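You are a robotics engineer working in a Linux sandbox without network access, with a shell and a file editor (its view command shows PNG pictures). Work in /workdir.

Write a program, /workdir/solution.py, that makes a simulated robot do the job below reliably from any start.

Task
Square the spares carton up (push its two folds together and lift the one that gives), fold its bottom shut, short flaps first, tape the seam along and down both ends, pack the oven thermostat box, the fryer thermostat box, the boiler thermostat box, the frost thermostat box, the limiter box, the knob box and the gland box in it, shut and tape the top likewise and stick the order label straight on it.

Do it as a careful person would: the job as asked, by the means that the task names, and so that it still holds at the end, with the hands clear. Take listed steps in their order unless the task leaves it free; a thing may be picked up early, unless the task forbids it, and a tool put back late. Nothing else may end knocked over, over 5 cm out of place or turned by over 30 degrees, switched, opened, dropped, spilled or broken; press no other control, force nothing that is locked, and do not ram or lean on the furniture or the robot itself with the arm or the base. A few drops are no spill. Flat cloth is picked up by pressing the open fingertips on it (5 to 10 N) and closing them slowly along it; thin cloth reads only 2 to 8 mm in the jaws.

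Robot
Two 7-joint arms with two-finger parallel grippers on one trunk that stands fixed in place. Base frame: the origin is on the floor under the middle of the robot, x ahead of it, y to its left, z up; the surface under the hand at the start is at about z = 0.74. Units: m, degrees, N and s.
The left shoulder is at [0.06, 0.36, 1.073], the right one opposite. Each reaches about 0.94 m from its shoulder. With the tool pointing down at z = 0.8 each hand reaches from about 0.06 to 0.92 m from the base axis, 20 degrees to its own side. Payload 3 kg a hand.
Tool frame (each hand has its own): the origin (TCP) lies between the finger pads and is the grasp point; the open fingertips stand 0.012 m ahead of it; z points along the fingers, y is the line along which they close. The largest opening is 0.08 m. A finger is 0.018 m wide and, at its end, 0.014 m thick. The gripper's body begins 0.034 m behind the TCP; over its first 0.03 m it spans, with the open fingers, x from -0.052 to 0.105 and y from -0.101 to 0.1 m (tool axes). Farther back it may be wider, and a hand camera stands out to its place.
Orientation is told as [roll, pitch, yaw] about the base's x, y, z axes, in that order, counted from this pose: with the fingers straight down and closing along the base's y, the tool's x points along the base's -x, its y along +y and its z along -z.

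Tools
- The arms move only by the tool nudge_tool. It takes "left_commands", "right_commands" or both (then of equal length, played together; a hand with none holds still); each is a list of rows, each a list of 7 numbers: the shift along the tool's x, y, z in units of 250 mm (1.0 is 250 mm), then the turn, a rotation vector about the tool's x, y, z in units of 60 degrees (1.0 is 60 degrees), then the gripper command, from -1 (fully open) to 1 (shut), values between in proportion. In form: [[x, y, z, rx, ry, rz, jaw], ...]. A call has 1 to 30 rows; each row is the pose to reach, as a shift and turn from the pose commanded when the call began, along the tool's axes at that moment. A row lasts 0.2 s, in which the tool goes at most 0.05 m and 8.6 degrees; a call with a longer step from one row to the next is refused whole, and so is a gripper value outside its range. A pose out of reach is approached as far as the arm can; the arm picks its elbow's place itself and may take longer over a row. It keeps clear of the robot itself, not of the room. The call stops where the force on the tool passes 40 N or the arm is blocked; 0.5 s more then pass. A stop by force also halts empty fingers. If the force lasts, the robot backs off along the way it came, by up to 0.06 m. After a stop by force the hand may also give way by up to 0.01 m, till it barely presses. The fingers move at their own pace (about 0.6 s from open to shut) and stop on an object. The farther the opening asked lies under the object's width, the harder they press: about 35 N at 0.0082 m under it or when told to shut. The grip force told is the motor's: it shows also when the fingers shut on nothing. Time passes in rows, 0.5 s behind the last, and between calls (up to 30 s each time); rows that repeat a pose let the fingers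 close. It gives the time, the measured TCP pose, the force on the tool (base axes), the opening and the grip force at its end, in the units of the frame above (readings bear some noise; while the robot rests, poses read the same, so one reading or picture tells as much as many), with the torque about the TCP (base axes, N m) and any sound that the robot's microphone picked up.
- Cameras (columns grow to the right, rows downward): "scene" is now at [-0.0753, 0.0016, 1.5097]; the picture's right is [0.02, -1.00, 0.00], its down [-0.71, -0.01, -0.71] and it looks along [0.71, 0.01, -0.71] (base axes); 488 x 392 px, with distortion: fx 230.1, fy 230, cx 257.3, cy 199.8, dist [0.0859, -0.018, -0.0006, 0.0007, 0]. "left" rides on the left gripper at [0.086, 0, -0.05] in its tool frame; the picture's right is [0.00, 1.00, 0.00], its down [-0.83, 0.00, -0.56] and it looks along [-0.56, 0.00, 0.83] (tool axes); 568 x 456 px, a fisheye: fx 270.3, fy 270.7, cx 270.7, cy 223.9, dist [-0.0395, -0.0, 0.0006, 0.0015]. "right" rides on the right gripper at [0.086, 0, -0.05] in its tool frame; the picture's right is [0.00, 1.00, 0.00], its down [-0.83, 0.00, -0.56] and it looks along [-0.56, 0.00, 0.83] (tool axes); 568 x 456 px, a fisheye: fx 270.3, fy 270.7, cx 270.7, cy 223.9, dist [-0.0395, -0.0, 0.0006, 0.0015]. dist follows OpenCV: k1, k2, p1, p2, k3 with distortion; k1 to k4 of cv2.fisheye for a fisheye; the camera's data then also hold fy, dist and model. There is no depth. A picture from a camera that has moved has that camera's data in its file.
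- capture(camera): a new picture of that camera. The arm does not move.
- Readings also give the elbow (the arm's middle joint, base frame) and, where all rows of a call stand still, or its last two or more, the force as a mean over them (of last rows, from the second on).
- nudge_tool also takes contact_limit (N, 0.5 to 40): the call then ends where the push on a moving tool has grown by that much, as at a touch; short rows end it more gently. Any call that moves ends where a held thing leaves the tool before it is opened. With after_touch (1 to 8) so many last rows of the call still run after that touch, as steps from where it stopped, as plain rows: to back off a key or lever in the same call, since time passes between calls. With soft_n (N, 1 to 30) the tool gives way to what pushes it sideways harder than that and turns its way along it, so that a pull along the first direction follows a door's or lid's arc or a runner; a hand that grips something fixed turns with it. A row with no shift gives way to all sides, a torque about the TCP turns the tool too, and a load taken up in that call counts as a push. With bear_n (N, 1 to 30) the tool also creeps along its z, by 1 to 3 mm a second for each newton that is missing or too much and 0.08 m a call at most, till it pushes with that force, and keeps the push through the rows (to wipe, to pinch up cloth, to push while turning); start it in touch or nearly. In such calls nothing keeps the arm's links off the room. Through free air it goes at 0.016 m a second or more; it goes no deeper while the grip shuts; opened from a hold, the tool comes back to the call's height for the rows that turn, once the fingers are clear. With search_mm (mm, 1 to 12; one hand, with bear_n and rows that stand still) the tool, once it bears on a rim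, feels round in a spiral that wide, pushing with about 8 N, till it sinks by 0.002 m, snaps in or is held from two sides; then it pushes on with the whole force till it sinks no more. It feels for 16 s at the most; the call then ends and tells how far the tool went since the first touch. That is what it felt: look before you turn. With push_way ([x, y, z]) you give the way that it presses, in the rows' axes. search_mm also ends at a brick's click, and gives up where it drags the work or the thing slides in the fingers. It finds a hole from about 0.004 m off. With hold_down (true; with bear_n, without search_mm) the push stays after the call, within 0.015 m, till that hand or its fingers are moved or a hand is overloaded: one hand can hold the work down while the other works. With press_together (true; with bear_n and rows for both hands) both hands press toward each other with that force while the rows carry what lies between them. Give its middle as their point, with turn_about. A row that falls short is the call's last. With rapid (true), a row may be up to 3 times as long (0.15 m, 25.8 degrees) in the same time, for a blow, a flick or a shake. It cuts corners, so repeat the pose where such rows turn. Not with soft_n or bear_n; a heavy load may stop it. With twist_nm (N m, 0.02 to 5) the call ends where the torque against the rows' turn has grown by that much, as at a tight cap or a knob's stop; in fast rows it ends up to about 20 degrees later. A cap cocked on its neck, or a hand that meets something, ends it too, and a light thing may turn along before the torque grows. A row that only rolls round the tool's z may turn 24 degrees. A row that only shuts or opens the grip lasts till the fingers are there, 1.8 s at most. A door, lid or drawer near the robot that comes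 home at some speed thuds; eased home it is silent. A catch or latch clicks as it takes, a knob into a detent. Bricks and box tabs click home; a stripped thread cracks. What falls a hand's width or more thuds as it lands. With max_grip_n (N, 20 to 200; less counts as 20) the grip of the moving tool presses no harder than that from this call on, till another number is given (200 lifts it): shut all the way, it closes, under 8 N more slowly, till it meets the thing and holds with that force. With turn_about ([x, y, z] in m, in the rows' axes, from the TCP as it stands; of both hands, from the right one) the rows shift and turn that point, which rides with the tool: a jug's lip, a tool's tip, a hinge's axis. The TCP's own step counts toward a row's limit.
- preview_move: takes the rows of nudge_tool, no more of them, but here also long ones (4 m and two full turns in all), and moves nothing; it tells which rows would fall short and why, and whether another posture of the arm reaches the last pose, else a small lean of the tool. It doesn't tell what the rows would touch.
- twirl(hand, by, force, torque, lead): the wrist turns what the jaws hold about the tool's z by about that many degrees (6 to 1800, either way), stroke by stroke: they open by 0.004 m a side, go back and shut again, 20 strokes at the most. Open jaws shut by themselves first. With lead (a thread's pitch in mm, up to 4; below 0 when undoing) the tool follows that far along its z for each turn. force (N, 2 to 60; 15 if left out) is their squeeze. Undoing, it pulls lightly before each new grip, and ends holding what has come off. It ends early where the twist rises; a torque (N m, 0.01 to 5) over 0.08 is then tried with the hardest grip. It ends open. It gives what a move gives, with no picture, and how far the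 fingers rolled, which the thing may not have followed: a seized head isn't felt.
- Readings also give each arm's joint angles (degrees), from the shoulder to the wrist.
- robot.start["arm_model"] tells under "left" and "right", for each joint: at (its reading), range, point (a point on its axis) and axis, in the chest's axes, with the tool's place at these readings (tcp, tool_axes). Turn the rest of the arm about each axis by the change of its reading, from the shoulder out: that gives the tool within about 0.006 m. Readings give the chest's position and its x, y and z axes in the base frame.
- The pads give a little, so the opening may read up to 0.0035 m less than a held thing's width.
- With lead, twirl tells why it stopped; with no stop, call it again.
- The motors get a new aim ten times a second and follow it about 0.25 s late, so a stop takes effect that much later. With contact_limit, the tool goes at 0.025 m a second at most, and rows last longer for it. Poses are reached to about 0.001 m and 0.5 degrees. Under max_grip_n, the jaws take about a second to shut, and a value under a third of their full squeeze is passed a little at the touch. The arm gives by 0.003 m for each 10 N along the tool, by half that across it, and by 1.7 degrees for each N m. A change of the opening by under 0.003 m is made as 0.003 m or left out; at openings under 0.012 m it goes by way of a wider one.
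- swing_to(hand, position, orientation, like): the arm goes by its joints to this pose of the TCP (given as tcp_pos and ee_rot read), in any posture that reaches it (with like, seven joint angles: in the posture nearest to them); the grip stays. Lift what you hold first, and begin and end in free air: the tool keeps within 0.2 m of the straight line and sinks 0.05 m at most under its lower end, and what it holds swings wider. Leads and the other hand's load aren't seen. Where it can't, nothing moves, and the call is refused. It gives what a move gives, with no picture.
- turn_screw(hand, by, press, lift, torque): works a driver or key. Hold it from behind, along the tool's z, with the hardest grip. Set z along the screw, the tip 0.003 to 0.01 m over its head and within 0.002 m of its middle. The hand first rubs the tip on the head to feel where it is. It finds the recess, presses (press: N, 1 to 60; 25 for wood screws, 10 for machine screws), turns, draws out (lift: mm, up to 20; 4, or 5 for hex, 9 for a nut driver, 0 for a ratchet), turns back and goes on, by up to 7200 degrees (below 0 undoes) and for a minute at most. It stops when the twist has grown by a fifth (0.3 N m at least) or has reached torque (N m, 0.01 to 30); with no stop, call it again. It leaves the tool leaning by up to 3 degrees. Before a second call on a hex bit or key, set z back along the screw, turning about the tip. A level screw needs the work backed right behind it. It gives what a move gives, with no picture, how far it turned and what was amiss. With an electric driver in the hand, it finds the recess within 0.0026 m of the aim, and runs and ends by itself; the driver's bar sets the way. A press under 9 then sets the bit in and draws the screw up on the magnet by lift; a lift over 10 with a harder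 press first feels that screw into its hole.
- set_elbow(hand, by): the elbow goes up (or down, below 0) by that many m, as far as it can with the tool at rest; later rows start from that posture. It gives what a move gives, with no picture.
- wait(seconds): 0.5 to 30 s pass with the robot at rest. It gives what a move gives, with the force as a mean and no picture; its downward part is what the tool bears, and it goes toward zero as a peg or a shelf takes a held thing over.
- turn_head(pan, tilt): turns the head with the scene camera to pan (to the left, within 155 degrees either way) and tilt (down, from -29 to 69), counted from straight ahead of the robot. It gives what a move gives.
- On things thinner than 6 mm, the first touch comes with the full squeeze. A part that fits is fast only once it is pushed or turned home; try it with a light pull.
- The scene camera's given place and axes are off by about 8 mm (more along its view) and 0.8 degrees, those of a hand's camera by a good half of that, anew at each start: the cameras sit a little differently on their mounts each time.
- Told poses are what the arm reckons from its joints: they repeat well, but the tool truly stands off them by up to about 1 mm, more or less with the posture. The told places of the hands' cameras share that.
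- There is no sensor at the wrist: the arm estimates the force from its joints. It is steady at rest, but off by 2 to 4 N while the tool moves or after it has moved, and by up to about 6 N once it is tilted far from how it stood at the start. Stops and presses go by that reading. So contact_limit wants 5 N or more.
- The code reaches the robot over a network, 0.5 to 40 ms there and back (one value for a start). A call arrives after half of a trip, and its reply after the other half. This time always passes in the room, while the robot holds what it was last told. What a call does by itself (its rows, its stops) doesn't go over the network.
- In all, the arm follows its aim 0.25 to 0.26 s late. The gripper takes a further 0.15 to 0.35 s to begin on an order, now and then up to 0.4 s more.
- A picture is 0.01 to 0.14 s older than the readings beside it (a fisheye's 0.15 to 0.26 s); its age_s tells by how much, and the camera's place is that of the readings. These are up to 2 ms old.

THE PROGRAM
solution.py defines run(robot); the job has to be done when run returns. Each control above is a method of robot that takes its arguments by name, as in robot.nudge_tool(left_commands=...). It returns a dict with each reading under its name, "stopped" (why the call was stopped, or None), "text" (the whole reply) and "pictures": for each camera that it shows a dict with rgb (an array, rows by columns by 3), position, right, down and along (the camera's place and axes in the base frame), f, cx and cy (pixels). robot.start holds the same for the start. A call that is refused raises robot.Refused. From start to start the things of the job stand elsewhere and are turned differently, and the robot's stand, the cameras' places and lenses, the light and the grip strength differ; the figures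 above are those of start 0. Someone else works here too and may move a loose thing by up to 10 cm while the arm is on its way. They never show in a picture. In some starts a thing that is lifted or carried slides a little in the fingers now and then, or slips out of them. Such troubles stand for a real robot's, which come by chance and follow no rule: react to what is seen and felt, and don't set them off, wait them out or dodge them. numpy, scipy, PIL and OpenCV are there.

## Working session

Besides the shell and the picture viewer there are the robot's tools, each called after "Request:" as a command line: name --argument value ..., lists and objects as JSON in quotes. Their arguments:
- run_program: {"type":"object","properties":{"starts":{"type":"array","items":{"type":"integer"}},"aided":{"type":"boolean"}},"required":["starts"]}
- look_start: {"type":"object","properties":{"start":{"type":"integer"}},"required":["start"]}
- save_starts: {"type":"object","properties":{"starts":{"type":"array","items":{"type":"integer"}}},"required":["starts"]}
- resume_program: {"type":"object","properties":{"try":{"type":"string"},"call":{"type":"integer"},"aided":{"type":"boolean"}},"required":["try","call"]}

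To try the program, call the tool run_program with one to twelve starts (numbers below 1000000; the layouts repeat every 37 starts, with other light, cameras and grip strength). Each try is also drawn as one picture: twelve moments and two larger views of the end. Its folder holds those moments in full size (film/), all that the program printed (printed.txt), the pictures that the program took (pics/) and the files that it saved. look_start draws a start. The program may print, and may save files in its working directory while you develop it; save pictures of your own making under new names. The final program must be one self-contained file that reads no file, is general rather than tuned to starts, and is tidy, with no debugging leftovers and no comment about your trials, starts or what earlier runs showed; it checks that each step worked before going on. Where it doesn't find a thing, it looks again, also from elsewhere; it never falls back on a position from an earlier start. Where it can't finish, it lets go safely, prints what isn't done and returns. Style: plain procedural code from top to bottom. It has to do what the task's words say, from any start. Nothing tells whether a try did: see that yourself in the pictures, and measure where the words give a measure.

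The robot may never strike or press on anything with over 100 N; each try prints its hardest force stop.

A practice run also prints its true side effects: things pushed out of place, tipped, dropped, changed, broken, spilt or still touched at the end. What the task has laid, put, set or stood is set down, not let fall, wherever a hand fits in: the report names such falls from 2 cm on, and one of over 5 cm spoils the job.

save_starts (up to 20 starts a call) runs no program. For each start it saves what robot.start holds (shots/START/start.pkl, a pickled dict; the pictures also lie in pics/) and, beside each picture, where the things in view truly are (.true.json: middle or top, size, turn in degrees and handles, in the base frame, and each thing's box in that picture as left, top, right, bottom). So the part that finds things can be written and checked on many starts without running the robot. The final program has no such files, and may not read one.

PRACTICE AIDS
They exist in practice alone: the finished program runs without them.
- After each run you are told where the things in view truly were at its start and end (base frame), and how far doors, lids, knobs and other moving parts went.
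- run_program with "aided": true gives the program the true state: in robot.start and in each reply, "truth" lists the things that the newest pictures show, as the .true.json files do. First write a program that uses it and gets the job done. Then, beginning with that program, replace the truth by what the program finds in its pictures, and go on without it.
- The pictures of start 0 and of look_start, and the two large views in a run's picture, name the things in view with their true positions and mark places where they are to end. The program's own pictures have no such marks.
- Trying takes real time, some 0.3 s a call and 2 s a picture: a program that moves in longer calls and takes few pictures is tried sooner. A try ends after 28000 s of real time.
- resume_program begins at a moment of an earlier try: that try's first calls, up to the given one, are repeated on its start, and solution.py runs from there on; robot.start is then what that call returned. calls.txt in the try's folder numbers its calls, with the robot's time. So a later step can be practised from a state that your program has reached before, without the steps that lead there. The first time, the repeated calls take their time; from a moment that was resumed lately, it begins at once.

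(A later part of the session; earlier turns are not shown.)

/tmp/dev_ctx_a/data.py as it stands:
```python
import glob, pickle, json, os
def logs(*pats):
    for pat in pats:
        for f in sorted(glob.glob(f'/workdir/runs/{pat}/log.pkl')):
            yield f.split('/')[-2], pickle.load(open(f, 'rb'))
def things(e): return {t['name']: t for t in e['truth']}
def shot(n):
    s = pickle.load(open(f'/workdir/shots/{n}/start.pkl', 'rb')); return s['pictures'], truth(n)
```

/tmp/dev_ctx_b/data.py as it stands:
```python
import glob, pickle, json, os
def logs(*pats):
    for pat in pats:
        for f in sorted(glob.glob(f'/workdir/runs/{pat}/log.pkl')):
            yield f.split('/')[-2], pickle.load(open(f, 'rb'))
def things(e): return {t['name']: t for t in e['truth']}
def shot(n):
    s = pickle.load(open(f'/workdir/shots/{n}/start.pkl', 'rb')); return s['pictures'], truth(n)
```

Request:
run_program --starts '[452,453,454,455,456,457,458,459,460,461,462,463]' --aided false

```text
start 452: the program ran to its end; ended at 1022 s after 516 calls; force stops 0; side effects: none; picture: runs/146_start452/film.png
truly, at the start (base frame, m): spares carton middle [0.6, 0.108, 0.742], turned -87.0 degrees; oven thermostat box middle [0.732, 0.443, 0.76], turned -49.0 degrees; spares carton inside top [0.556, 0.106, 0.828], turned -87.0 degrees; fryer thermostat box middle [0.721, 0.31, 0.76], turned -111.0 degrees; boiler thermostat box middle [0.836, 0.411, 0.76], turned 101.0 degrees; frost thermostat box middle [0.588, 0.507, 0.76], turned -3.0 degrees; limiter box middle [0.582, 0.403, 0.758], turned 30.0 degrees; knob box middle [0.81, 0.171, 0.761], turned 77.0 degrees; gland box middle [0.829, 0.262, 0.755], turned -164.0 degrees; order label middle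 [0.693, -0.457, 0.815], turned -105.0 degrees; spares carton back wall middle [0.608, -0.062, 0.752], turned to 178.0 degrees (shut 90.0, open 0.0); spares carton back top flap middle [0.701, -0.058, 0.752], turned to 0.0 degrees (shut 90.0, open 0.0); spares carton back bottom flap middle [0.514, -0.066, 0.752], turned to 0.0 degrees (shut 90.0, open 0.0); spares carton left bottom flap middle [0.509, 0.139, 0.749], turned to 0.0 degrees (shut 90.0, open 0.0); spares carton left wall middle [0.599, 0.143, 0.749], turned to 2.0 degrees (shut 90.0, open 0.0); spares carton front top flap middle [0.694, 0.112, 0.742], turned to 0.0 degrees (shut 90.0, open 0.0)
truly, at the end (base frame, m): spares carton middle [0.636, 0.126, 0.792], turned 0.0 degrees; order label middle [0.632, 0.001, 0.845], turned -90.0 degrees; label feeder middle [0.718, -0.463, 0.777], turned -105.0 degrees
truly, parts that move: spares carton back wall turns from 90 (shut) to 0 (open) degrees: 178 at the start, 45 to 178 on the way, 90.1 at the end; spares carton back top flap turns from 90 (shut) to 0 (open) degrees: 0 at the start, -24.6 to 90.3 on the way, 90.1 at the end; spares carton back bottom flap turns from 90 (shut) to 0 (open) degrees: 0 at the start, 0 to 90.3 on the way, 90 at the end; spares carton left bottom flap turns from 90 (shut) to 0 (open) degrees: 0 at the start, 0 to 98.9 on the way, 89.9 at the end; spares carton left wall turns from 90 (shut) to 0 (open) degrees: 2 at the start, 2 to 135 on the way, 89.9 at the end; spares carton front top flap turns from 90 (shut) to 0 (open) degrees: 0 at the start, -24.9 to 90.3 on the way, 90.1 at the end; spares carton front bottom flap turns from 90 (shut) to 0 (open) degrees: 0 at the start, 0 to 90.3 on the way, 90.1 at the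 end; spares carton left top flap turns from 90 (shut) to 0 (open) degrees: 0 at the start, 0 to 99.6 on the way, 89.9 at the end
The oven thermostat box: the oven thermostat box is not in the jaws
The label lies 0.1 degrees off the seam.
The carton is packed, taped and labelled.

start 453: the program ran to its end; ended at 1061 s after 528 calls; force stops 0; side effects: none; picture: runs/146_start453/film.png
truly, at the start (base frame, m): spares carton middle [0.685, 0.17, 0.742], turned -90.0 degrees; oven thermostat box middle [0.585, 0.365, 0.76], turned -88.0 degrees; spares carton inside top [0.64, 0.17, 0.828], turned -90.0 degrees; fryer thermostat box middle [0.874, 0.353, 0.76], turned 77.0 degrees; boiler thermostat box middle [0.817, 0.541, 0.76], turned -103.0 degrees; frost thermostat box middle [0.67, 0.356, 0.76], turned 0.0 degrees; limiter box middle [0.746, 0.362, 0.758], turned -169.0 degrees; knob box middle [0.66, 0.555, 0.761], turned -121.0 degrees; gland box middle [0.878, 0.272, 0.755], turned 179.0 degrees; order label middle [0.725, -0.385, 0.815], turned -90.0 degrees; spares carton back bottom flap middle [0.591, 0.0, 0.752], turned to 0.0 degrees (shut 90.0, open 0.0); spares carton back wall middle [0.685, 0.0, 0.752], turned to 178.0 degrees (shut 90.0, open 0.0); spares carton front bottom flap middle [0.591, 0.17, 0.742], turned to 0.0 degrees (shut 90.0, open 0.0); spares carton left bottom flap middle [0.595, 0.205, 0.749], turned to 0.0 degrees (shut 90.0, open 0.0); red tape gun middle [0.704, -0.225, 0.769], turned 0.0 degrees; spares carton back top flap middle [0.779, 0.0, 0.752], turned to 0.0 degrees (shut 90.0, open 0.0)
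truly, at the end (base frame, m): spares carton middle [0.628, 0.145, 0.792], turned 3.0 degrees; order label middle [0.63, 0.024, 0.845], turned -87.0 degrees
truly, parts that move: spares carton back bottom flap turns from 90 (shut) to 0 (open) degrees: 0 at the start, 0 to 90.3 on the way, 90 at the end; spares carton back wall turns from 90 (shut) to 0 (open) degrees: 178 at the start, 45 to 178 on the way, 90.1 at the end; spares carton front bottom flap turns from 90 (shut) to 0 (open) degrees: 0 at the start, 0 to 90.3 on the way, 90.1 at the end; spares carton left bottom flap turns from 90 (shut) to 0 (open) degrees: 0 at the start, 0 to 99.2 on the way, 89.9 at the end; spares carton back top flap turns from 90 (shut) to 0 (open) degrees: 0 at the start, -24.9 to 90.3 on the way, 90.1 at the end; spares carton left wall turns from 90 (shut) to 0 (open) degrees: 2 at the start, 2 to 135 on the way, 89.9 at the end; spares carton left top flap turns from 90 (shut) to 0 (open) degrees: 0 at the start, 0 to 99.5 on the way, 89.9 at the end; spares carton front top flap turns from 90 (shut) to 0 (open) degrees: 0 at the start, -24.7 to 90.3 on the way, 90.1 at the end
The label lies 0.1 degrees off the seam.
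The carton is packed, taped and labelled.

start 454: the program ran to its end; ended at 1007 s after 508 calls; force stops 0; side effects: none; picture: runs/146_start454/film.png
truly, at the start (base frame, m): oven thermostat box middle [0.515, 0.277, 0.76], turned 94.0 degrees; spares carton inside top [0.532, 0.078, 0.828], turned -93.0 degrees; fryer thermostat box middle [0.81, 0.037, 0.76], turned -81.0 degrees; boiler thermostat box middle [0.743, 0.274, 0.76], turned -7.0 degrees; frost thermostat box middle [0.616, 0.265, 0.76], turned 22.0 degrees; limiter box middle [0.638, 0.407, 0.758], turned 86.0 degrees; knob box middle [0.775, 0.486, 0.761], turned -175.0 degrees; gland box middle [0.826, 0.166, 0.755], turned 132.0 degrees; order label middle [0.553, -0.536, 0.815], turned -57.0 degrees; spares carton back bottom flap middle [0.474, -0.089, 0.752], turned to 0.0 degrees (shut 90.0, open 0.0); spares carton back wall middle [0.568, -0.094, 0.752], turned to 178.0 degrees (shut 90.0, open 0.0); spares carton front bottom flap middle [0.483, 0.08, 0.742], turned to 0.0 degrees (shut 90.0, open 0.0); spares carton left bottom flap middle [0.489, 0.115, 0.749], turned to 0.0 degrees (shut 90.0, open 0.0); spares carton back top flap middle [0.661, -0.1, 0.752], turned to 0.0 degrees (shut 90.0, open 0.0); spares carton left wall middle [0.579, 0.11, 0.749], turned to 2.0 degrees (shut 90.0, open 0.0); spares carton front top flap middle [0.671, 0.07, 0.742], turned to 0.0 degrees (shut 90.0, open 0.0)
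truly, at the end (base frame, m): spares carton middle [0.636, 0.076, 0.792], turned 0.0 degrees; order label middle [0.632, -0.047, 0.845], turned -89.0 degrees; label feeder middle [0.575, -0.522, 0.777], turned -57.0 degrees
truly, parts that move: spares carton back bottom flap turns from 90 (shut) to 0 (open) degrees: 0 at the start, 0 to 90.3 on the way, 90 at the end; spares carton back wall turns from 90 (shut) to 0 (open) degrees: 178 at the start, 45 to 178 on the way, 90.1 at the end; spares carton front bottom flap turns from 90 (shut) to 0 (open) degrees: 0 at the start, 0 to 90.3 on the way, 90 at the end; spares carton left bottom flap turns from 90 (shut) to 0 (open) degrees: 0 at the start, 0 to 99.2 on the way, 89.9 at the end; spares carton back top flap turns from 90 (shut) to 0 (open) degrees: 0 at the start, -25 to 90.3 on the way, 90.1 at the end; spares carton left wall turns from 90 (shut) to 0 (open) degrees: 2 at the start, 2 to 135 on the way, 89.9 at the end; spares carton front top flap turns from 90 (shut) to 0 (open) degrees: 0 at the start, -24.8 to 90.3 on the way, 90.1 at the end; spares carton left top flap turns from 90 (shut) to 0 (open) degrees: 0 at the start, 0 to 99.1 on the way, 89.8 at the end
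The label lies 0.8 degrees off the seam.
The carton is packed, taped and labelled.

start 455: the program ran to its end; ended at 1137 s after 564 calls; force stops 0; side effects: none; picture: runs/146_start455/film.png
truly, at the start (base frame, m): spares carton middle [0.635, 0.02, 0.742], turned -90.0 degrees; oven thermostat box middle [0.813, 0.22, 0.76], turned 66.0 degrees; spares carton inside top [0.59, 0.02, 0.828], turned -90.0 degrees; fryer thermostat box middle [0.678, 0.191, 0.76], turned -104.0 degrees; boiler thermostat box middle [0.723, 0.321, 0.76], turned 100.0 degrees; frost thermostat box middle [0.725, 0.404, 0.76], turned -83.0 degrees; limiter box middle [0.904, 0.247, 0.758], turned -15.0 degrees; knob box middle [0.565, 0.397, 0.761], turned -170.0 degrees; gland box middle [0.831, 0.076, 0.755], turned -51.0 degrees; order label middle [0.675, -0.535, 0.815], turned -90.0 degrees; spares carton back bottom flap middle [0.541, -0.15, 0.752], turned to 0.0 degrees (shut 90.0, open 0.0); spares carton back wall middle [0.635, -0.15, 0.752], turned to 178.0 degrees (shut 90.0, open 0.0); spares carton front bottom flap middle [0.541, 0.02, 0.742], turned to 0.0 degrees (shut 90.0, open 0.0); spares carton back top flap middle [0.729, -0.15, 0.752], turned to 0.0 degrees (shut 90.0, open 0.0); spares carton left bottom flap middle [0.545, 0.055, 0.749], turned to 0.0 degrees (shut 90.0, open 0.0); spares carton left wall middle [0.635, 0.055, 0.749], turned to 2.0 degrees (shut 90.0, open 0.0)
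truly, at the end (base frame, m): spares carton middle [0.632, 0.07, 0.792], turned 2.0 degrees; order label middle [0.633, -0.048, 0.845], turned -89.0 degrees; label feeder middle [0.701, -0.535, 0.777], turned -90.0 degrees; red tape gun middle [0.654, -0.364, 0.769], turned -1.0 degrees
truly, parts that move: spares carton back bottom flap turns from 90 (shut) to 0 (open) degrees: 0 at the start, 0 to 90.3 on the way, 90 at the end; spares carton back wall turns from 90 (shut) to 0 (open) degrees: 178 at the start, 45 to 178 on the way, 90.1 at the end; spares carton front bottom flap turns from 90 (shut) to 0 (open) degrees: 0 at the start, 0 to 90.3 on the way, 90.1 at the end; spares carton back top flap turns from 90 (shut) to 0 (open) degrees: 0 at the start, -25.3 to 90.3 on the way, 90.1 at the end; spares carton left bottom flap turns from 90 (shut) to 0 (open) degrees: 0 at the start, 0 to 99.5 on the way, 89.8 at the end; spares carton left wall turns from 90 (shut) to 0 (open) degrees: 2 at the start, 2 to 135 on the way, 89.9 at the end; spares carton left top flap turns from 90 (shut) to 0 (open) degrees: 0 at the start, 0 to 99.6 on the way, 89.9 at the end; spares carton front top flap turns from 90 (shut) to 0 (open) degrees: 0 at the start, -24.3 to 90.3 on the way, 90.1 at the end
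The fryer thermostat box: the fryer thermostat box is not in the jaws
The boiler thermostat box: stopped in row 6 (left hand): the held thing left the tool; the commanded pose is now the measured one
put_gun_back: stopped in row 24 (right hand): the held thing left the tool; the commanded pose is now the measured one
The label lies 0.1 degrees off the seam.
The carton is packed, taped and labelled.

start 456: the program ran to its end; ended at 1177 s after 575 calls; force stops 0; side effects: none; picture: runs/146_start456/film.png
truly, at the start (base frame, m): spares carton middle [0.621, 0.054, 0.742], turned -69.0 degrees; oven thermostat box middle [0.634, 0.293, 0.76], turned 34.0 degrees; spares carton inside top [0.58, 0.038, 0.828], turned -69.0 degrees; fryer thermostat box middle [0.892, 0.162, 0.76], turned 52.0 degrees; boiler thermostat box middle [0.891, -0.073, 0.76], turned -14.0 degrees; frost thermostat box middle [0.615, 0.446, 0.76], turned -20.0 degrees; limiter box middle [0.751, 0.456, 0.758], turned 78.0 degrees; knob box middle [0.762, 0.235, 0.761], turned -66.0 degrees; gland box middle [0.93, 0.363, 0.755], turned -66.0 degrees; order label middle [0.684, -0.495, 0.815], turned -119.0 degrees; spares carton left wall middle [0.609, 0.086, 0.749], turned to 2.0 degrees (shut 90.0, open 0.0); spares carton left top flap middle [0.693, 0.119, 0.749], turned to 0.0 degrees (shut 90.0, open 0.0); spares carton left bottom flap middle [0.525, 0.054, 0.749], turned to 0.0 degrees (shut 90.0, open 0.0); spares carton front top flap middle [0.709, 0.087, 0.742], turned to 0.0 degrees (shut 90.0, open 0.0); spares carton front bottom flap middle [0.534, 0.02, 0.742], turned to 0.0 degrees (shut 90.0, open 0.0); spares carton back bottom flap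 middle [0.595, -0.139, 0.752], turned to 0.0 degrees (shut 90.0, open 0.0)
truly, at the end (base frame, m): spares carton middle [0.634, 0.078, 0.792], turned 1.0 degrees; order label middle [0.633, -0.048, 0.845], turned -89.0 degrees; label feeder middle [0.707, -0.508, 0.777], turned -119.0 degrees
truly, parts that move: spares carton left wall turns from 90 (shut) to 0 (open) degrees: 2 at the start, 2 to 135 on the way, 89.9 at the end; spares carton left top flap turns from 90 (shut) to 0 (open) degrees: 0 at the start, 0 to 99.3 on the way, 89.9 at the end; spares carton left bottom flap turns from 90 (shut) to 0 (open) degrees: 0 at the start, 0 to 99.3 on the way, 89.9 at the end; spares carton front top flap turns from 90 (shut) to 0 (open) degrees: 0 at the start, -26.1 to 90.3 on the way, 90.1 at the end; spares carton front bottom flap turns from 90 (shut) to 0 (open) degrees: 0 at the start, 0 to 90.3 on the way, 90.1 at the end; spares carton back bottom flap turns from 90 (shut) to 0 (open) degrees: 0 at the start, 0 to 90.3 on the way, 90 at the end; spares carton back wall turns from 90 (shut) to 0 (open) degrees: 178 at the start, 45 to 178 on the way, 90.1 at the end; spares carton back top flap turns from 90 (shut) to 0 (open) degrees: 0 at the start, -23.7 to 90.3 on the way, 90.1 at the end
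The label lies 1.1 degrees off the seam.
The carton is packed, taped and labelled.

start 457: the program ran to its end; ended at 1047 s after 517 calls; force stops 0; side effects: none; picture: runs/146_start457/film.png
truly, at the start (base frame, m): spares carton middle [0.62, 0.01, 0.742], turned -55.0 degrees; oven thermostat box middle [0.526, 0.451, 0.76], turned 19.0 degrees; spares carton inside top [0.584, -0.015, 0.828], turned -55.0 degrees; fryer thermostat box middle [0.893, 0.214, 0.76], turned 37.0 degrees; boiler thermostat box middle [0.518, 0.224, 0.76], turned 70.0 degrees; frost thermostat box middle [0.622, 0.343, 0.76], turned 137.0 degrees; limiter box middle [0.723, 0.247, 0.758], turned -6.0 degrees; knob box middle [0.728, 0.369, 0.761], turned 6.0 degrees; gland box middle [0.759, 0.48, 0.755], turned 145.0 degrees; order label middle [0.786, -0.531, 0.815], turned -97.0 degrees; spares carton front bottom flap middle [0.543, -0.043, 0.742], turned to 0.0 degrees (shut 90.0, open 0.0); spares carton left bottom flap middle [0.527, -0.012, 0.749], turned to 0.0 degrees (shut 90.0, open 0.0); spares carton back bottom flap middle [0.64, -0.183, 0.752], turned to 0.0 degrees (shut 90.0, open 0.0); spares carton left wall middle [0.6, 0.039, 0.749], turned to 2.0 degrees (shut 90.0, open 0.0); spares carton back wall middle [0.717, -0.129, 0.752], turned to 178.0 degrees (shut 90.0, open 0.0); spares carton left top flap middle [0.674, 0.09, 0.749], turned to 0.0 degrees (shut 90.0, open 0.0)
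truly, at the end (base frame, m): spares carton middle [0.634, 0.075, 0.792], turned 1.0 degrees; order label middle [0.633, -0.048, 0.845], turned -89.0 degrees; red tape gun middle [0.669, -0.381, 0.769], turned 1.0 degrees
truly, parts that move: spares carton front bottom flap turns from 90 (shut) to 0 (open) degrees: 0 at the start, 0 to 90.3 on the way, 90 at the end; spares carton left bottom flap turns from 90 (shut) to 0 (open) degrees: 0 at the start, 0 to 99.1 on the way, 89.9 at the end; spares carton back bottom flap turns from 90 (shut) to 0 (open) degrees: 0 at the start, 0 to 90.3 on the way, 90 at the end; spares carton left wall turns from 90 (shut) to 0 (open) degrees: 2 at the start, 2 to 135 on the way, 89.9 at the end; spares carton back wall turns from 90 (shut) to 0 (open) degrees: 178 at the start, 45 to 178 on the way, 90.1 at the end; spares carton left top flap turns from 90 (shut) to 0 (open) degrees: 0 at the start, 0 to 99.2 on the way, 89.9 at the end; spares carton front top flap turns from 90 (shut) to 0 (open) degrees: 0 at the start, -24.9 to 90.3 on the way, 90.1 at the end; spares carton back top flap turns from 90 (shut) to 0 (open) degrees: 0 at the start, -25 to 90.3 on the way, 90.1 at the end
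The boiler thermostat box: the boiler thermostat box is not in the jaws
The label lies 0.1 degrees off the seam.
The carton is packed, taped and labelled.

start 458: the program ran to its end; ended at 1132 s after 674 calls; force stops 0; side effects: none; picture: runs/146_start458/film.png
truly, at the start (base frame, m): spares carton middle [0.685, 0.07, 0.742], turned -90.0 degrees; oven thermostat box middle [0.564, 0.254, 0.76], turned 146.0 degrees; spares carton inside top [0.64, 0.07, 0.828], turned -90.0 degrees; fryer thermostat box middle [0.869, 0.447, 0.76], turned 91.0 degrees; boiler thermostat box middle [0.886, 0.128, 0.76], turned 83.0 degrees; frost thermostat box middle [0.685, 0.262, 0.76], turned -78.0 degrees; limiter box middle [0.577, 0.44, 0.758], turned -25.0 degrees; knob box middle [0.729, 0.347, 0.761], turned 171.0 degrees; gland box middle [0.846, 0.286, 0.755], turned 10.0 degrees; order label middle [0.725, -0.485, 0.815], turned -90.0 degrees; spares carton left bottom flap middle [0.595, 0.105, 0.749], turned to 0.0 degrees (shut 90.0, open 0.0); spares carton back bottom flap middle [0.591, -0.1, 0.752], turned to 0.0 degrees (shut 90.0, open 0.0); spares carton front bottom flap middle [0.591, 0.07, 0.742], turned to 0.0 degrees (shut 90.0, open 0.0); spares carton right bottom flap middle [0.595, -0.135, 0.745], turned to -0.0 degrees (shut 90.0, open 0.0); spares carton left wall middle [0.685, 0.105, 0.749], turned to 2.0 degrees (shut 90.0, open 0.0); spares carton back wall middle [0.685, -0.1, 0.752], turned to 178.0 degrees (shut 90.0, open 0.0)
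truly, at the end (base frame, m): spares carton middle [0.63, 0.224, 0.792], turned 0.0 degrees; spares carton inside top [0.63, 0.137, 0.748], turned 0.0 degrees; limiter box middle [0.576, 0.173, 0.805], turned 180.0 degrees; knob box middle [0.647, 0.106, 0.807], turned 180.0 degrees; gland box middle [0.648, 0.169, 0.801], turned -180.0 degrees; order label middle [0.725, -0.485, 0.815], turned -90.0 degrees; spares carton back top flap middle [0.63, 0.075, 0.879], turned to 34.7 degrees (shut 90.0, open 0.0); red tape gun middle [0.954, -0.029, 0.822], turned 175.0 degrees; spares carton right top flap middle [0.709, 0.138, 0.842], turned to 86.8 degrees (shut 90.0, open 0.0); spares carton back wall middle [0.63, 0.05, 0.792], turned to 89.9 degrees (shut 90.0, open 0.0); spares carton right wall middle [0.752, 0.138, 0.792], turned to 90.1 degrees (shut 90.0, open 0.0); spares carton front top flap middle [0.63, 0.195, 0.875], turned to 42.4 degrees (shut 90.0, open 0.0); spares carton left top flap middle [0.551, 0.137, 0.842], turned to 86.5 degrees (shut 90.0, open 0.0); carton leaflet middle [1.079, -0.025, 0.873], turned -88.0 degrees
truly, parts that move: spares carton left bottom flap turns from 90 (shut) to 0 (open) degrees: 0 at the start, 0 to 99.1 on the way, 89.9 at the end; spares carton back bottom flap turns from 90 (shut) to 0 (open) degrees: 0 at the start, 0 to 90.3 on the way, 90 at the end; spares carton front bottom flap turns from 90 (shut) to 0 (open) degrees: 0 at the start, 0 to 90.3 on the way, 90 at the end; spares carton right bottom flap turns from 90 (shut) to 0 (open) degrees: -0 at the start, -0 to 99.2 on the way, 89.9 at the end; spares carton left wall turns from 90 (shut) to 0 (open) degrees: 2 at the start, 2 to 135 on the way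, 90.1 at the end; spares carton back wall turns from 90 (shut) to 0 (open) degrees: 178 at the start, 45 to 178 on the way, 89.9 at the end; spares carton left top flap turns from 90 (shut) to 0 (open) degrees: 0 at the start, 0 to 99.3 on the way, 86.5 at the end; spares carton front top flap turns from 90 (shut) to 0 (open) degrees: 0 at the start, -24.7 to 90.3 on the way, 42.4 at the end
The oven thermostat box: stopped in row 11 (left hand): the held thing left the tool; the commanded pose is now the measured one
tape_seam: the tape gun does not sit well in the jaws
put_gun_back: the tape gun has fallen where the hand cannot get at it
put_gun_back: the tape gun has fallen where the hand cannot get at it
put_gun_back: the tape gun has fallen where the hand cannot get at it
tape_seam: the tape gun has fallen where the hand cannot get at it
put_gun_back: the tape gun has fallen where the hand cannot get at it
put_gun_back: the tape gun has fallen where the hand cannot get at it
put_gun_back: the tape gun has fallen where the hand cannot get at it
tape_seam: the tape gun has fallen where the hand cannot get at it
put_gun_back: the tape gun has fallen where the hand cannot get at it
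put_gun_back: the tape gun has fallen where the hand cannot get at it
put_gun_back: the tape gun has fallen where the hand cannot get at it
Not done: tape the top; stick the label on.

start 459: the program ran to its end; ended at 1095 s after 552 calls; force stops 0; side effects: none; picture: runs/146_start459/film.png
truly, at the start (base frame, m): spares carton middle [0.596, 0.093, 0.742], turned -91.0 degrees; oven thermostat box middle [0.589, 0.273, 0.76], turned 132.0 degrees; spares carton inside top [0.551, 0.093, 0.828], turned -91.0 degrees; fryer thermostat box middle [0.806, 0.154, 0.76], turned 94.0 degrees; boiler thermostat box middle [0.893, 0.397, 0.76], turned -54.0 degrees; frost thermostat box middle [0.532, 0.437, 0.76], turned -115.0 degrees; limiter box middle [0.695, 0.413, 0.758], turned -22.0 degrees; knob box middle [0.907, 0.304, 0.761], turned 151.0 degrees; gland box middle [0.793, 0.44, 0.755], turned 161.0 degrees; order label middle [0.675, -0.435, 0.815], turned -90.0 degrees; spares carton back top flap middle [0.688, -0.078, 0.752], turned to 0.0 degrees (shut 90.0, open 0.0); spares carton back wall middle [0.594, -0.077, 0.752], turned to 178.0 degrees (shut 90.0, open 0.0); red tape gun middle [0.654, -0.275, 0.769], turned 0.0 degrees; spares carton back bottom flap middle [0.501, -0.076, 0.752], turned to 0.0 degrees (shut 90.0, open 0.0); spares carton front top flap middle [0.69, 0.092, 0.742], turned to 0.0 degrees (shut 90.0, open 0.0); spares carton left top flap middle [0.686, 0.127, 0.749], turned to 0.0 degrees (shut 90.0, open 0.0)
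truly, at the end (base frame, m): spares carton middle [0.635, 0.107, 0.792], turned 0.0 degrees; order label middle [0.63, -0.02, 0.845], turned -89.0 degrees; label feeder middle [0.701, -0.435, 0.777], turned -90.0 degrees
truly, parts that move: spares carton back top flap turns from 90 (shut) to 0 (open) degrees: 0 at the start, -24.7 to 90.3 on the way, 90.1 at the end; spares carton back wall turns from 90 (shut) to 0 (open) degrees: 178 at the start, 45 to 178 on the way, 90.1 at the end; spares carton back bottom flap turns from 90 (shut) to 0 (open) degrees: 0 at the start, 0 to 90.3 on the way, 90 at the end; spares carton front top flap turns from 90 (shut) to 0 (open) degrees: 0 at the start, -25.7 to 90.3 on the way, 90.1 at the end; spares carton left top flap turns from 90 (shut) to 0 (open) degrees: 0 at the start, 0 to 99.4 on the way, 89.9 at the end; spares carton left bottom flap turns from 90 (shut) to 0 (open) degrees: 0 at the start, 0 to 99.2 on the way, 89.7 at the end; spares carton front bottom flap turns from 90 (shut) to 0 (open) degrees: 0 at the start, 0 to 90.3 on the way, 90.1 at the end; spares carton left wall turns from 90 (shut) to 0 (open) degrees: 2 at the start, 2 to 135 on the way, 89.9 at the end
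The label lies 1.1 degrees off the seam.
The carton is packed, taped and labelled.

start 460: the program ran to its end; ended at 1130 s after 576 calls; force stops 0; side effects: none; picture: runs/146_start460/film.png
truly, at the start (base frame, m): oven thermostat box middle [0.497, 0.242, 0.76], turned -125.0 degrees; spares carton inside top [0.611, 0.115, 0.828], turned -107.0 degrees; fryer thermostat box middle [0.85, -0.021, 0.76], turned -145.0 degrees; boiler thermostat box middle [0.717, 0.344, 0.76], turned 61.0 degrees; frost thermostat box middle [0.603, 0.315, 0.76], turned -83.0 degrees; limiter box middle [0.526, 0.4, 0.758], turned -35.0 degrees; knob box middle [0.842, 0.37, 0.761], turned -64.0 degrees; gland box middle [0.685, 0.45, 0.755], turned -72.0 degrees; order label middle [0.695, -0.521, 0.815], turned -101.0 degrees; spares carton back wall middle [0.603, -0.061, 0.752], turned to 178.0 degrees (shut 90.0, open 0.0); spares carton left bottom flap middle [0.579, 0.162, 0.749], turned to 0.0 degrees (shut 90.0, open 0.0); spares carton back top flap middle [0.692, -0.089, 0.752], turned to 0.0 degrees (shut 90.0, open 0.0); spares carton back bottom flap middle [0.513, -0.033, 0.752], turned to 0.0 degrees (shut 90.0, open 0.0); spares carton front bottom flap middle [0.565, 0.129, 0.742], turned to 0.0 degrees (shut 90.0, open 0.0); red tape gun middle [0.703, -0.292, 0.769], turned -4.0 degrees; spares carton left wall middle [0.665, 0.135, 0.749], turned to 2.0 degrees (shut 90.0, open 0.0)
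truly, at the end (base frame, m): spares carton middle [0.636, 0.09, 0.792], turned 0.0 degrees; order label middle [0.631, -0.031, 0.845], turned -90.0 degrees; label feeder middle [0.721, -0.527, 0.777], turned -101.0 degrees
truly, parts that move: spares carton back wall turns from 90 (shut) to 0 (open) degrees: 178 at the start, 45 to 178 on the way, 90.1 at the end; spares carton left bottom flap turns from 90 (shut) to 0 (open) degrees: 0 at the start, 0 to 99.2 on the way, 89.9 at the end; spares carton back top flap turns from 90 (shut) to 0 (open) degrees: 0 at the start, -25.2 to 90.3 on the way, 90.1 at the end; spares carton back bottom flap turns from 90 (shut) to 0 (open) degrees: 0 at the start, 0 to 90.3 on the way, 90 at the end; spares carton front bottom flap turns from 90 (shut) to 0 (open) degrees: 0 at the start, 0 to 90.3 on the way, 90 at the end; spares carton left wall turns from 90 (shut) to 0 (open) degrees: 2 at the start, 2 to 135 on the way, 89.9 at the end; spares carton left top flap turns from 90 (shut) to 0 (open) degrees: 0 at the start, 0 to 99.5 on the way, 89.8 at the end; spares carton front top flap turns from 90 (shut) to 0 (open) degrees: 0 at the start, -24.6 to 90.3 on the way, 90.1 at the end
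The label lies 0.3 degrees off the seam.
The carton is packed, taped and labelled.

start 461: the program ran to its end; ended at 988 s after 493 calls; force stops 0; side effects: none; picture: runs/146_start461/film.png
truly, at the start (base frame, m): spares carton middle [0.635, 0.12, 0.742], turned -90.0 degrees; oven thermostat box middle [0.645, 0.467, 0.76], turned -6.0 degrees; spares carton inside top [0.59, 0.12, 0.828], turned -90.0 degrees; fryer thermostat box middle [0.525, 0.497, 0.76], turned -35.0 degrees; boiler thermostat box middle [0.847, 0.442, 0.76], turned -161.0 degrees; frost thermostat box middle [0.726, 0.303, 0.76], turned 30.0 degrees; limiter box middle [0.622, 0.353, 0.758], turned -68.0 degrees; knob box middle [0.743, 0.503, 0.761], turned 25.0 degrees; gland box middle [0.844, 0.32, 0.755], turned -169.0 degrees; order label middle [0.675, -0.435, 0.815], turned -90.0 degrees; spares carton back bottom flap middle [0.541, -0.05, 0.752], turned to 0.0 degrees (shut 90.0, open 0.0); spares carton back wall middle [0.635, -0.05, 0.752], turned to 178.0 degrees (shut 90.0, open 0.0); spares carton front bottom flap middle [0.541, 0.12, 0.742], turned to 0.0 degrees (shut 90.0, open 0.0); spares carton left bottom flap middle [0.545, 0.155, 0.749], turned to 0.0 degrees (shut 90.0, open 0.0); spares carton left wall middle [0.635, 0.155, 0.749], turned to 2.0 degrees (shut 90.0, open 0.0); spares carton back top flap middle [0.729, -0.05, 0.752], turned to 0.0 degrees (shut 90.0, open 0.0)
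truly, at the end (base frame, m): spares carton middle [0.635, 0.105, 0.792], turned 0.0 degrees; order label middle [0.633, -0.016, 0.845], turned -90.0 degrees; label feeder middle [0.701, -0.435, 0.777], turned -90.0 degrees
truly, parts that move: spares carton back bottom flap turns from 90 (shut) to 0 (open) degrees: 0 at the start, 0 to 90.3 on the way, 90 at the end; spares carton back wall turns from 90 (shut) to 0 (open) degrees: 178 at the start, 45 to 178 on the way, 90.1 at the end; spares carton front bottom flap turns from 90 (shut) to 0 (open) degrees: 0 at the start, 0 to 90.3 on the way, 90.1 at the end; spares carton left bottom flap turns from 90 (shut) to 0 (open) degrees: 0 at the start, 0 to 99.5 on the way, 89.9 at the end; spares carton left wall turns from 90 (shut) to 0 (open) degrees: 2 at the start, 2 to 135 on the way, 89.9 at the end; spares carton back top flap turns from 90 (shut) to 0 (open) degrees: 0 at the start, -24.1 to 90.3 on the way, 90.1 at the end; spares carton left top flap turns from 90 (shut) to 0 (open) degrees: 0 at the start, 0 to 99.3 on the way, 89.9 at the end; spares carton front top flap turns from 90 (shut) to 0 (open) degrees: 0 at the start, -24 to 90.3 on the way, 90.1 at the end
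The label lies 0.4 degrees off the seam.
The carton is packed, taped and labelled.

start 462: the program ran to its end; ended at 1036 s after 514 calls; force stops 0; side effects: none; picture: runs/146_start462/film.png
truly, at the start (base frame, m): spares carton middle [0.578, 0.085, 0.742], turned -76.0 degrees; oven thermostat box middle [0.526, 0.29, 0.76], turned -80.0 degrees; spares carton inside top [0.534, 0.074, 0.828], turned -76.0 degrees; fryer thermostat box middle [0.643, 0.392, 0.76], turned 155.0 degrees; boiler thermostat box middle [0.85, 0.248, 0.76], turned -99.0 degrees; frost thermostat box middle [0.53, 0.413, 0.76], turned 43.0 degrees; limiter box middle [0.728, 0.272, 0.758], turned 157.0 degrees; knob box middle [0.75, 0.451, 0.761], turned 8.0 degrees; gland box middle [0.918, 0.384, 0.755], turned 2.0 degrees; order label middle [0.709, -0.506, 0.815], turned -112.0 degrees; spares carton back bottom flap middle [0.526, -0.102, 0.752], turned to 0.0 degrees (shut 90.0, open 0.0); spares carton back wall middle [0.617, -0.08, 0.752], turned to 178.0 degrees (shut 90.0, open 0.0); spares carton front bottom flap middle [0.486, 0.063, 0.742], turned to 0.0 degrees (shut 90.0, open 0.0); spares carton left bottom flap middle [0.482, 0.098, 0.749], turned to 0.0 degrees (shut 90.0, open 0.0); spares carton back top flap middle [0.709, -0.058, 0.752], turned to 0.0 degrees (shut 90.0, open 0.0); spares carton left wall middle [0.569, 0.119, 0.749], turned to 2.0 degrees (shut 90.0, open 0.0)
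truly, at the end (base frame, m): spares carton middle [0.634, 0.089, 0.792], turned 0.0 degrees; order label middle [0.633, -0.032, 0.845], turned -90.0 degrees
truly, parts that move: spares carton back bottom flap turns from 90 (shut) to 0 (open) degrees: 0 at the start, 0 to 90.3 on the way, 90 at the end; spares carton back wall turns from 90 (shut) to 0 (open) degrees: 178 at the start, 45 to 178 on the way, 90.1 at the end; spares carton front bottom flap turns from 90 (shut) to 0 (open) degrees: 0 at the start, 0 to 90.3 on the way, 90.1 at the end; spares carton left bottom flap turns from 90 (shut) to 0 (open) degrees: 0 at the start, 0 to 99.4 on the way, 89.8 at the end; spares carton back top flap turns from 90 (shut) to 0 (open) degrees: 0 at the start, -24.8 to 90.3 on the way, 90.1 at the end; spares carton left wall turns from 90 (shut) to 0 (open) degrees: 2 at the start, 2 to 135 on the way, 89.9 at the end; spares carton left top flap turns from 90 (shut) to 0 (open) degrees: 0 at the start, 0 to 99.5 on the way, 89.9 at the end; spares carton front top flap turns from 90 (shut) to 0 (open) degrees: 0 at the start, -24.1 to 90.3 on the way, 90.1 at the end
The label lies 0.5 degrees off the seam.
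The carton is packed, taped and labelled.

start 463: the program ran to its end; ended at 1080 s after 551 calls; force stops 0; side effects: none; picture: runs/146_start463/film.png
truly, at the start (base frame, m): spares carton middle [0.627, 0.122, 0.742], turned -67.0 degrees; oven thermostat box middle [0.561, 0.354, 0.76], turned -85.0 degrees; spares carton inside top [0.586, 0.104, 0.828], turned -67.0 degrees; fryer thermostat box middle [0.775, 0.325, 0.76], turned -178.0 degrees; boiler thermostat box middle [0.683, 0.409, 0.76], turned -158.0 degrees; frost thermostat box middle [0.532, 0.605, 0.76], turned -23.0 degrees; limiter box middle [0.626, 0.531, 0.758], turned -121.0 degrees; knob box middle [0.806, 0.493, 0.761], turned -43.0 degrees; gland box middle [0.895, 0.436, 0.755], turned 39.0 degrees; order label middle [0.588, -0.371, 0.815], turned -86.0 degrees; spares carton back bottom flap middle [0.606, -0.071, 0.752], turned to 0.0 degrees (shut 90.0, open 0.0); spares carton front bottom flap middle [0.54, 0.086, 0.742], turned to 0.0 degrees (shut 90.0, open 0.0); spares carton left bottom flap middle [0.531, 0.119, 0.749], turned to 0.0 degrees (shut 90.0, open 0.0); spares carton back wall middle [0.692, -0.035, 0.752], turned to 178.0 degrees (shut 90.0, open 0.0); spares carton left wall middle [0.614, 0.154, 0.749], turned to 2.0 degrees (shut 90.0, open 0.0); spares carton left top flap middle [0.697, 0.189, 0.749], turned to 0.0 degrees (shut 90.0, open 0.0)
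truly, at the end (base frame, m): spares carton middle [0.636, 0.159, 0.792], turned -1.0 degrees; order label middle [0.632, 0.035, 0.845], turned -90.0 degrees; label feeder middle [0.614, -0.369, 0.777], turned -86.0 degrees
truly, parts that move: spares carton back bottom flap turns from 90 (shut) to 0 (open) degrees: 0 at the start, 0 to 90.3 on the way, 90 at the end; spares carton front bottom flap turns from 90 (shut) to 0 (open) degrees: 0 at the start, 0 to 90.3 on the way, 90.1 at the end; spares carton left bottom flap turns from 90 (shut) to 0 (open) degrees: 0 at the start, 0 to 99.3 on the way, 89.9 at the end; spares carton back wall turns from 90 (shut) to 0 (open) degrees: 178 at the start, 45 to 178 on the way, 90.1 at the end; spares carton left wall turns from 90 (shut) to 0 (open) degrees: 2 at the start, 2 to 135 on the way, 89.9 at the end; spares carton left top flap turns from 90 (shut) to 0 (open) degrees: 0 at the start, 0 to 99.6 on the way, 89.9 at the end; spares carton front top flap turns from 90 (shut) to 0 (open) degrees: 0 at the start, -24.4 to 90.3 on the way, 90.1 at the end; spares carton back top flap turns from 90 (shut) to 0 (open) degrees: 0 at the start, -24.8 to 90.3 on the way, 90.1 at the end
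The gland box: the gland box is not in the jaws
The label lies 0.5 degrees off the seam.
The carton is packed, taped and labelled.
```

```bash
cd /workdir/dev; cat vt.py | cut -c1-220; ls /workdir/runs/146_start455/pics | tr '\n' ' '; cat /workdir/runs/146_start455/printed.txt
```

```text
import time, traceback
exec(open('/workdir/dev/offl.py').read()); exec(open('/workdir/dev/data.py').read())
for _f in 'vision see job pack gun label'.split(): exec(''.join(l for l in open(f'/workdir/dev/{_f}.py') if '#DEV' not in l))
def V(e):
    if 'state' in e:
        for k, v in e['state'].items(): setattr(S, k, v)
        S.boxes = {k: Block(*b) for k, b in S.boxes.items()}
    return view_of(e['cam'], e['pic'])
def mm(v): return '[' + ' '.join(f'{1000 * x:.1f}' for x in v) + ']'
def LL(run): return pickle.load(open(sorted(glob.glob(f'/workdir/runs/{run}*/log.pkl'), key=len)[0], 'rb'))
def draw(view, prisms, scale=2, crop=True, radius=3):
    im = cv2.resize(view.lens['rgb'][..., ::-1], None, fx=scale, fy=scale, interpolation=cv2.INTER_CUBIC); im = np.clip(255 * (im / 255.0) ** 0.7, 0, 255).astype(np.uint8); U = []
    for p in prisms:
        for i, j in outline(view, p.corners):
            if p.edges is None or (i, j) in p.edges:
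                uv = project(view, np.linspace(p.corners[i], p.corners[j], 14)); U.append(uv)
                for u in uv: cv2.circle(im, tuple(((u + 0.5) * scale - 0.5).round().astype(int)), 1, (255, 255, 0), -1)
    if crop and U:
        U = np.vstack(U); a = np.maximum((U.min(0) - 15) * scale, 0).astype(int); b = np.maximum((U.max(0) + 15) * scale, 30).astype(int); im = im[a[1]:b[1], a[0]:b[0]]
    return im
def sheet(ims, cols, size=None):
    if size: ims = [cv2.resize(i, None, fx=size / max(i.shape[:2]), fy=size / max(i.shape[:2]), interpolation=cv2.INTER_AREA) for i in ims if i.size]
    H = max(i.shape[0] for i in ims); W = max(i.shape[1] for i in ims)
    ims = [cv2.copyMakeBorder(i, 0, H - i.shape[0], 0, W - i.shape[1], cv2.BORDER_CONSTANT) for i in ims]
    while len(ims) % cols: ims.append(np.zeros_like(ims[0]))
    cv2.imwrite('/workdir/view/a.png', np.vstack([np.hstack(ims[i:i + cols]) for i in range(0, len(ims), cols)]))
def PICS(run):
    import json
    out = []
    for f in sorted(glob.glob(f'/workdir/runs/{run}/pics/*.png')):
        if not __import__('os').path.exists(f[:-3] + 'json'): continue
        d = json.load(open(f[:-3] + 'json')); d = {k: (np.array(v) if isinstance(v, list) and k != 'dist' else v) for k, v in d.items()}
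        d['rgb'] = cv2.imread(f)[..., ::-1].copy(); n, cam = f.split('/')[-1][:-4].split('_')[:2]
        out.append((int(n), view_of(cam, d)))
    return out
000_left.json 000_left.png 000_right.json 000_right.png 000_scene.json 000_scene.png 002_scene.json 002_scene.png 003_scene.json 003_scene.png 006_left.json 006_left.png 010_left.json 010_left.png 015_left.json 015_left.png 020_left.json 020_left.png 027_right.json 027_right.png 031_right.json 031_right.png 034_right.json 034_right.png 039_right.json 039_right.png 043_scene.json 043_scene.png 046_left.json 046_left.png 050_left.json 050_left.png 061_left.json 061_left.png 065_left.json 065_left.png 081_left.json 081_left.png 097_right.json 097_right.png 101_left.json 101_left.png 102_right.json 102_right.png 128_left.json 128_left.png 129_right.json 129_right.png 131_left.json 131_left.png 132_right.json 132_right.png 138_left.json 138_left.png 139_right.json 139_right.png 150_left.json 150_left.png 151_right.json 151_right.png 161_left.json 161_left.png 162_right.json 162_right.png 164_left.json 164_left.png 165_right.json 165_right.png 173_left.json 173_left.png 174_right.json 174_right.png 178_right.json 178_right.png 196_left.json 196_left.png 240_right.json 240_right.png 243_left.json 243_left.png 244_right.json 244_right.png 249_left.json 249_left.png 253_left.json 253_left.png 256_left.json 256_left.png 257_right.json 257_right.png 273_left.json 273_left.png 274_right.json 274_right.png 282_left.json 282_left.png 283_right.json 283_right.png 292_left.json 292_left.png 293_right.json 293_right.png 295_left.json 295_left.png 296_right.json 296_right.png 299_left.json 299_left.png 302_left.json 302_left.png 307_right.json 307_right.png 308_scene.json 308_scene.png 319_left.json 319_left.png 324_right.json 324_right.png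 325_scene.json 325_scene.png 338_left.json 338_left.png 344_right.json 344_right.png 345_scene.json 345_scene.png 352_left.json 352_left.png 355_left.json 355_left.png 360_right.json 360_right.png 361_scene.json 361_scene.png 372_left.json 372_left.png 378_right.json 378_right.png 379_scene.json 379_scene.png 392_left.json 392_left.png 397_right.json 397_right.png 398_scene.json 398_scene.png 409_left.json 409_left.png 414_right.json 414_right.png 415_scene.json 415_scene.png 429_left.json 429_left.png 434_right.json 434_right.png 435_scene.json 435_scene.png 445_left.json 445_left.png 446_right.json 446_right.png 456_left.json 456_left.png 457_right.json 457_right.png 466_left.json 466_left.png 467_right.json 467_right.png 469_left.json 469_left.png 470_right.json 470_right.png 478_left.json 478_left.png 479_right.json 479_right.png 482_right.json 482_right.png 493_left.json 493_left.png 534_right.json 534_right.png 543_left.json 543_left.png 544_right.json 544_right.png 550_left.json 550_left.png 554_left.json 554_left.png 556_left.json 556_left.png 557_right.json 557_right.png 560_left.json 560_left.png 563_left.json 563_left.png 565_left.json 565_left.png 566_right.json 566_right.png 569_right.json 569_right.png 581_left.json 581_left.png 596_left.json 596_left.png 597_right.json 597_right.png 600_left.json 600_left.png 609_left.json 609_left.png 610_right.json 610_right.png 614_left.json 614_left.png The fryer thermostat box: the fryer thermostat box is not in the jaws
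The boiler thermostat box: stopped in row 6 (left hand): the held thing left the tool; the commanded pose is now the measured one
put_gun_back: stopped in row 24 (right hand): the held thing left the tool; the commanded pose is now the measured one
The label lies 0.1 degrees off the seam.
The carton is packed, taped and labelled.
```

View /workdir/runs/146_start458/film.png

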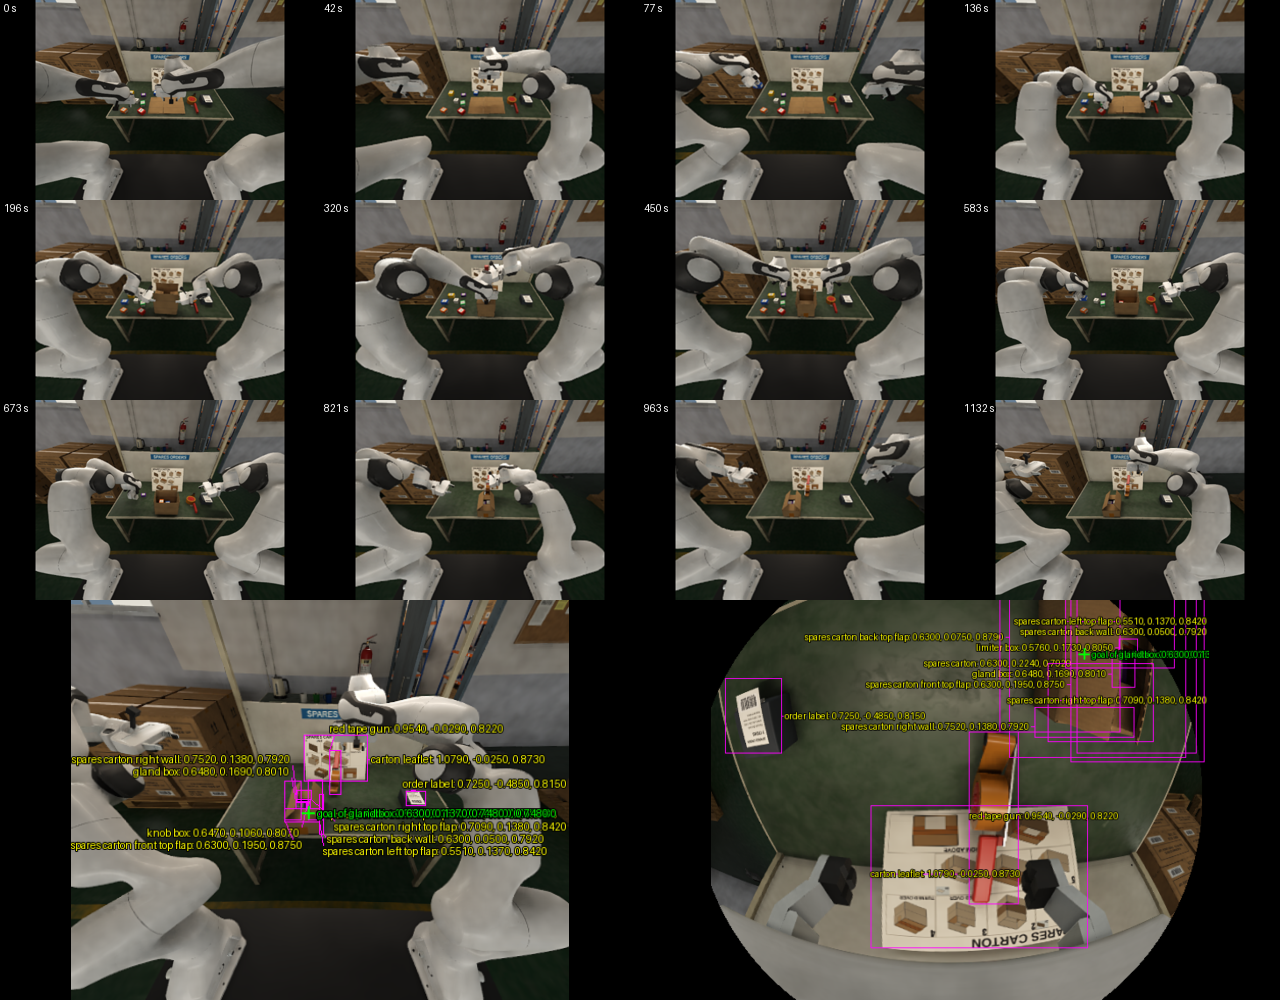

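```bash
cd /workdir/dev; grep -n "def slide_in_jaws" -B2 -A22 see.py vision.py | cut -c1-170; cd /workdir/runs/146_start458; awk '$2>790 && $2<900' calls.txt | cut -c1-150; ls pics | grep png | tail -70 | head -30 | tr '\n' ' '
```

```text
see.py-207-
see.py-208-
see.py:209:def slide_in_jaws(views):
see.py-210-    """How far the held gun has slid along its handle."""
see.py-211-    p, R = pose('right')
see.py-212-
see.py-213-    def handle(v):
see.py-214-        return [Prism('red', p + block(A(0.053 + v[0], v[1]), 0, A(0.113, 0.021, 0.025), -0.013) @ BRACE @ R.T, None)]
see.py-215-
see.py-216-    found = best_fit(views, handle, [(slide, 0) for slide in (0, -0.03, -0.06)], A(0.02, 0.005), enough=0.7)
see.py-217-    print('   slide', mm(found.values), round(found.share, 2)); gun_truth('gun start')  #DEV
see.py-218-    need(found.share > 0.42, 'the tape gun does not sit well in the jaws')
see.py-219-    return found.values[0]
see.py-220-
see.py-221-
see.py-222-def label_in(views, z=LABEL_Z, area=(0.45, 0.9, -0.7, -0.22), raised=0.0):
see.py-223-    """The middle of the label and the way its long side runs, or None. Its near end may be raised."""
see.py-224-    def sheet(v):
see.py-225-        return [Prism('white', block(v, v[2], A(0.114 - raised / 8, 0.076, 0.0002), z) + raised * np.outer([0, 0, 1, 1] * 2, Z), None)]
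see.py-226-
see.py-227-    tries = product(patches(views, 'white', z, 0.09, area), (0, 25, -25, 50, -50, 75, -75), (0, -0.02, 0.02))
see.py-228-    starts = [(*(p + d * way(heading))[:2], heading) for p, heading, d in tries]
see.py-229-    found = best_fit(views, sheet, starts, A(0.02, 0.02, 30), 0.02, 0.95, 0.005 if raised else 0.002)
see.py-230-    if found.share > 0.7 and in_sight(views[0], project(views[0], sheet(found.values)[0].corners)).all():
see.py-231-        chk_label(found)  #DEV
412 792.9 s nudge_tool
413 793.0 s capture
414 793.0 s capture
415 798.3 s nudge_tool
416 799.0 s nudge_tool
417 799.0 s capture
418 800.6 s nudge_tool
419 801.9 s nudge_tool
420 804.4 s nudge_tool
421 806.5 s nudge_tool
422 809.0 s nudge_tool
423 815.6 s nudge_tool
424 817.0 s nudge_tool
425 818.4 s swing_to
426 820.9 s nudge_tool
427 822.2 s nudge_tool
428 822.2 s capture
429 823.3 s nudge_tool
430 825.2 s nudge_tool
431 826.4 s nudge_tool
432 828.1 s nudge_tool
433 833.8 s nudge_tool
434 834.5 s nudge_tool
435 834.5 s capture
436 837.8 s nudge_tool
437 839.3 s nudge_tool
438 839.3 s capture
439 841.2 s nudge_tool
440 841.9 s nudge_tool
441 841.9 s capture
442 844.6 s nudge_tool
443 845.3 s nudge_tool
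444 845.3 s capture
445 851.9 s nudge_tool
446 851.9 s capture
447 851.9 s capture
448 858.5 s nudge_tool
449 863.4 s nudge_tool
450 869.1 s nudge_tool
451 869.8 s nudge_tool
452 869.8 s capture
453 873.2 s nudge_tool
454 874.7 s swing_to
455 875.4 s nudge_tool
456 875.4 s capture
457 878.0 s nudge_tool
458 878.7 s nudge_tool
459 878.7 s capture
460 881.0 s nudge_tool
461 882.5 s nudge_tool
462 883.7 s nudge_tool
463 884.4 s nudge_tool
464 887.5 s nudge_tool
465 888.9 s nudge_tool
466 888.9 s capture
467 891.6 s nudge_tool
468 892.3 s nudge_tool
469 892.3 s capture
470 894.2 s nudge_tool
471 894.9 s nudge_tool
472 894.9 s capture
473 898.3 s nudge_tool
449_right.png 457_left.png 458_right.png 461_right.png 473_left.png 480_right.png 483_right.png 486_right.png 489_right.png 491_left.png 492_right.png 498_right.png 502_right.png 505_right.png 512_right.png 515_right.png 518_right.png 522_right.png 525_right.png 528_right.png 531_right.png 539_right.png 542_right.png 545_right.png 548_right.png 551_right.png 554_right.png 557_right.png 568_right.png 571_right.png 
```

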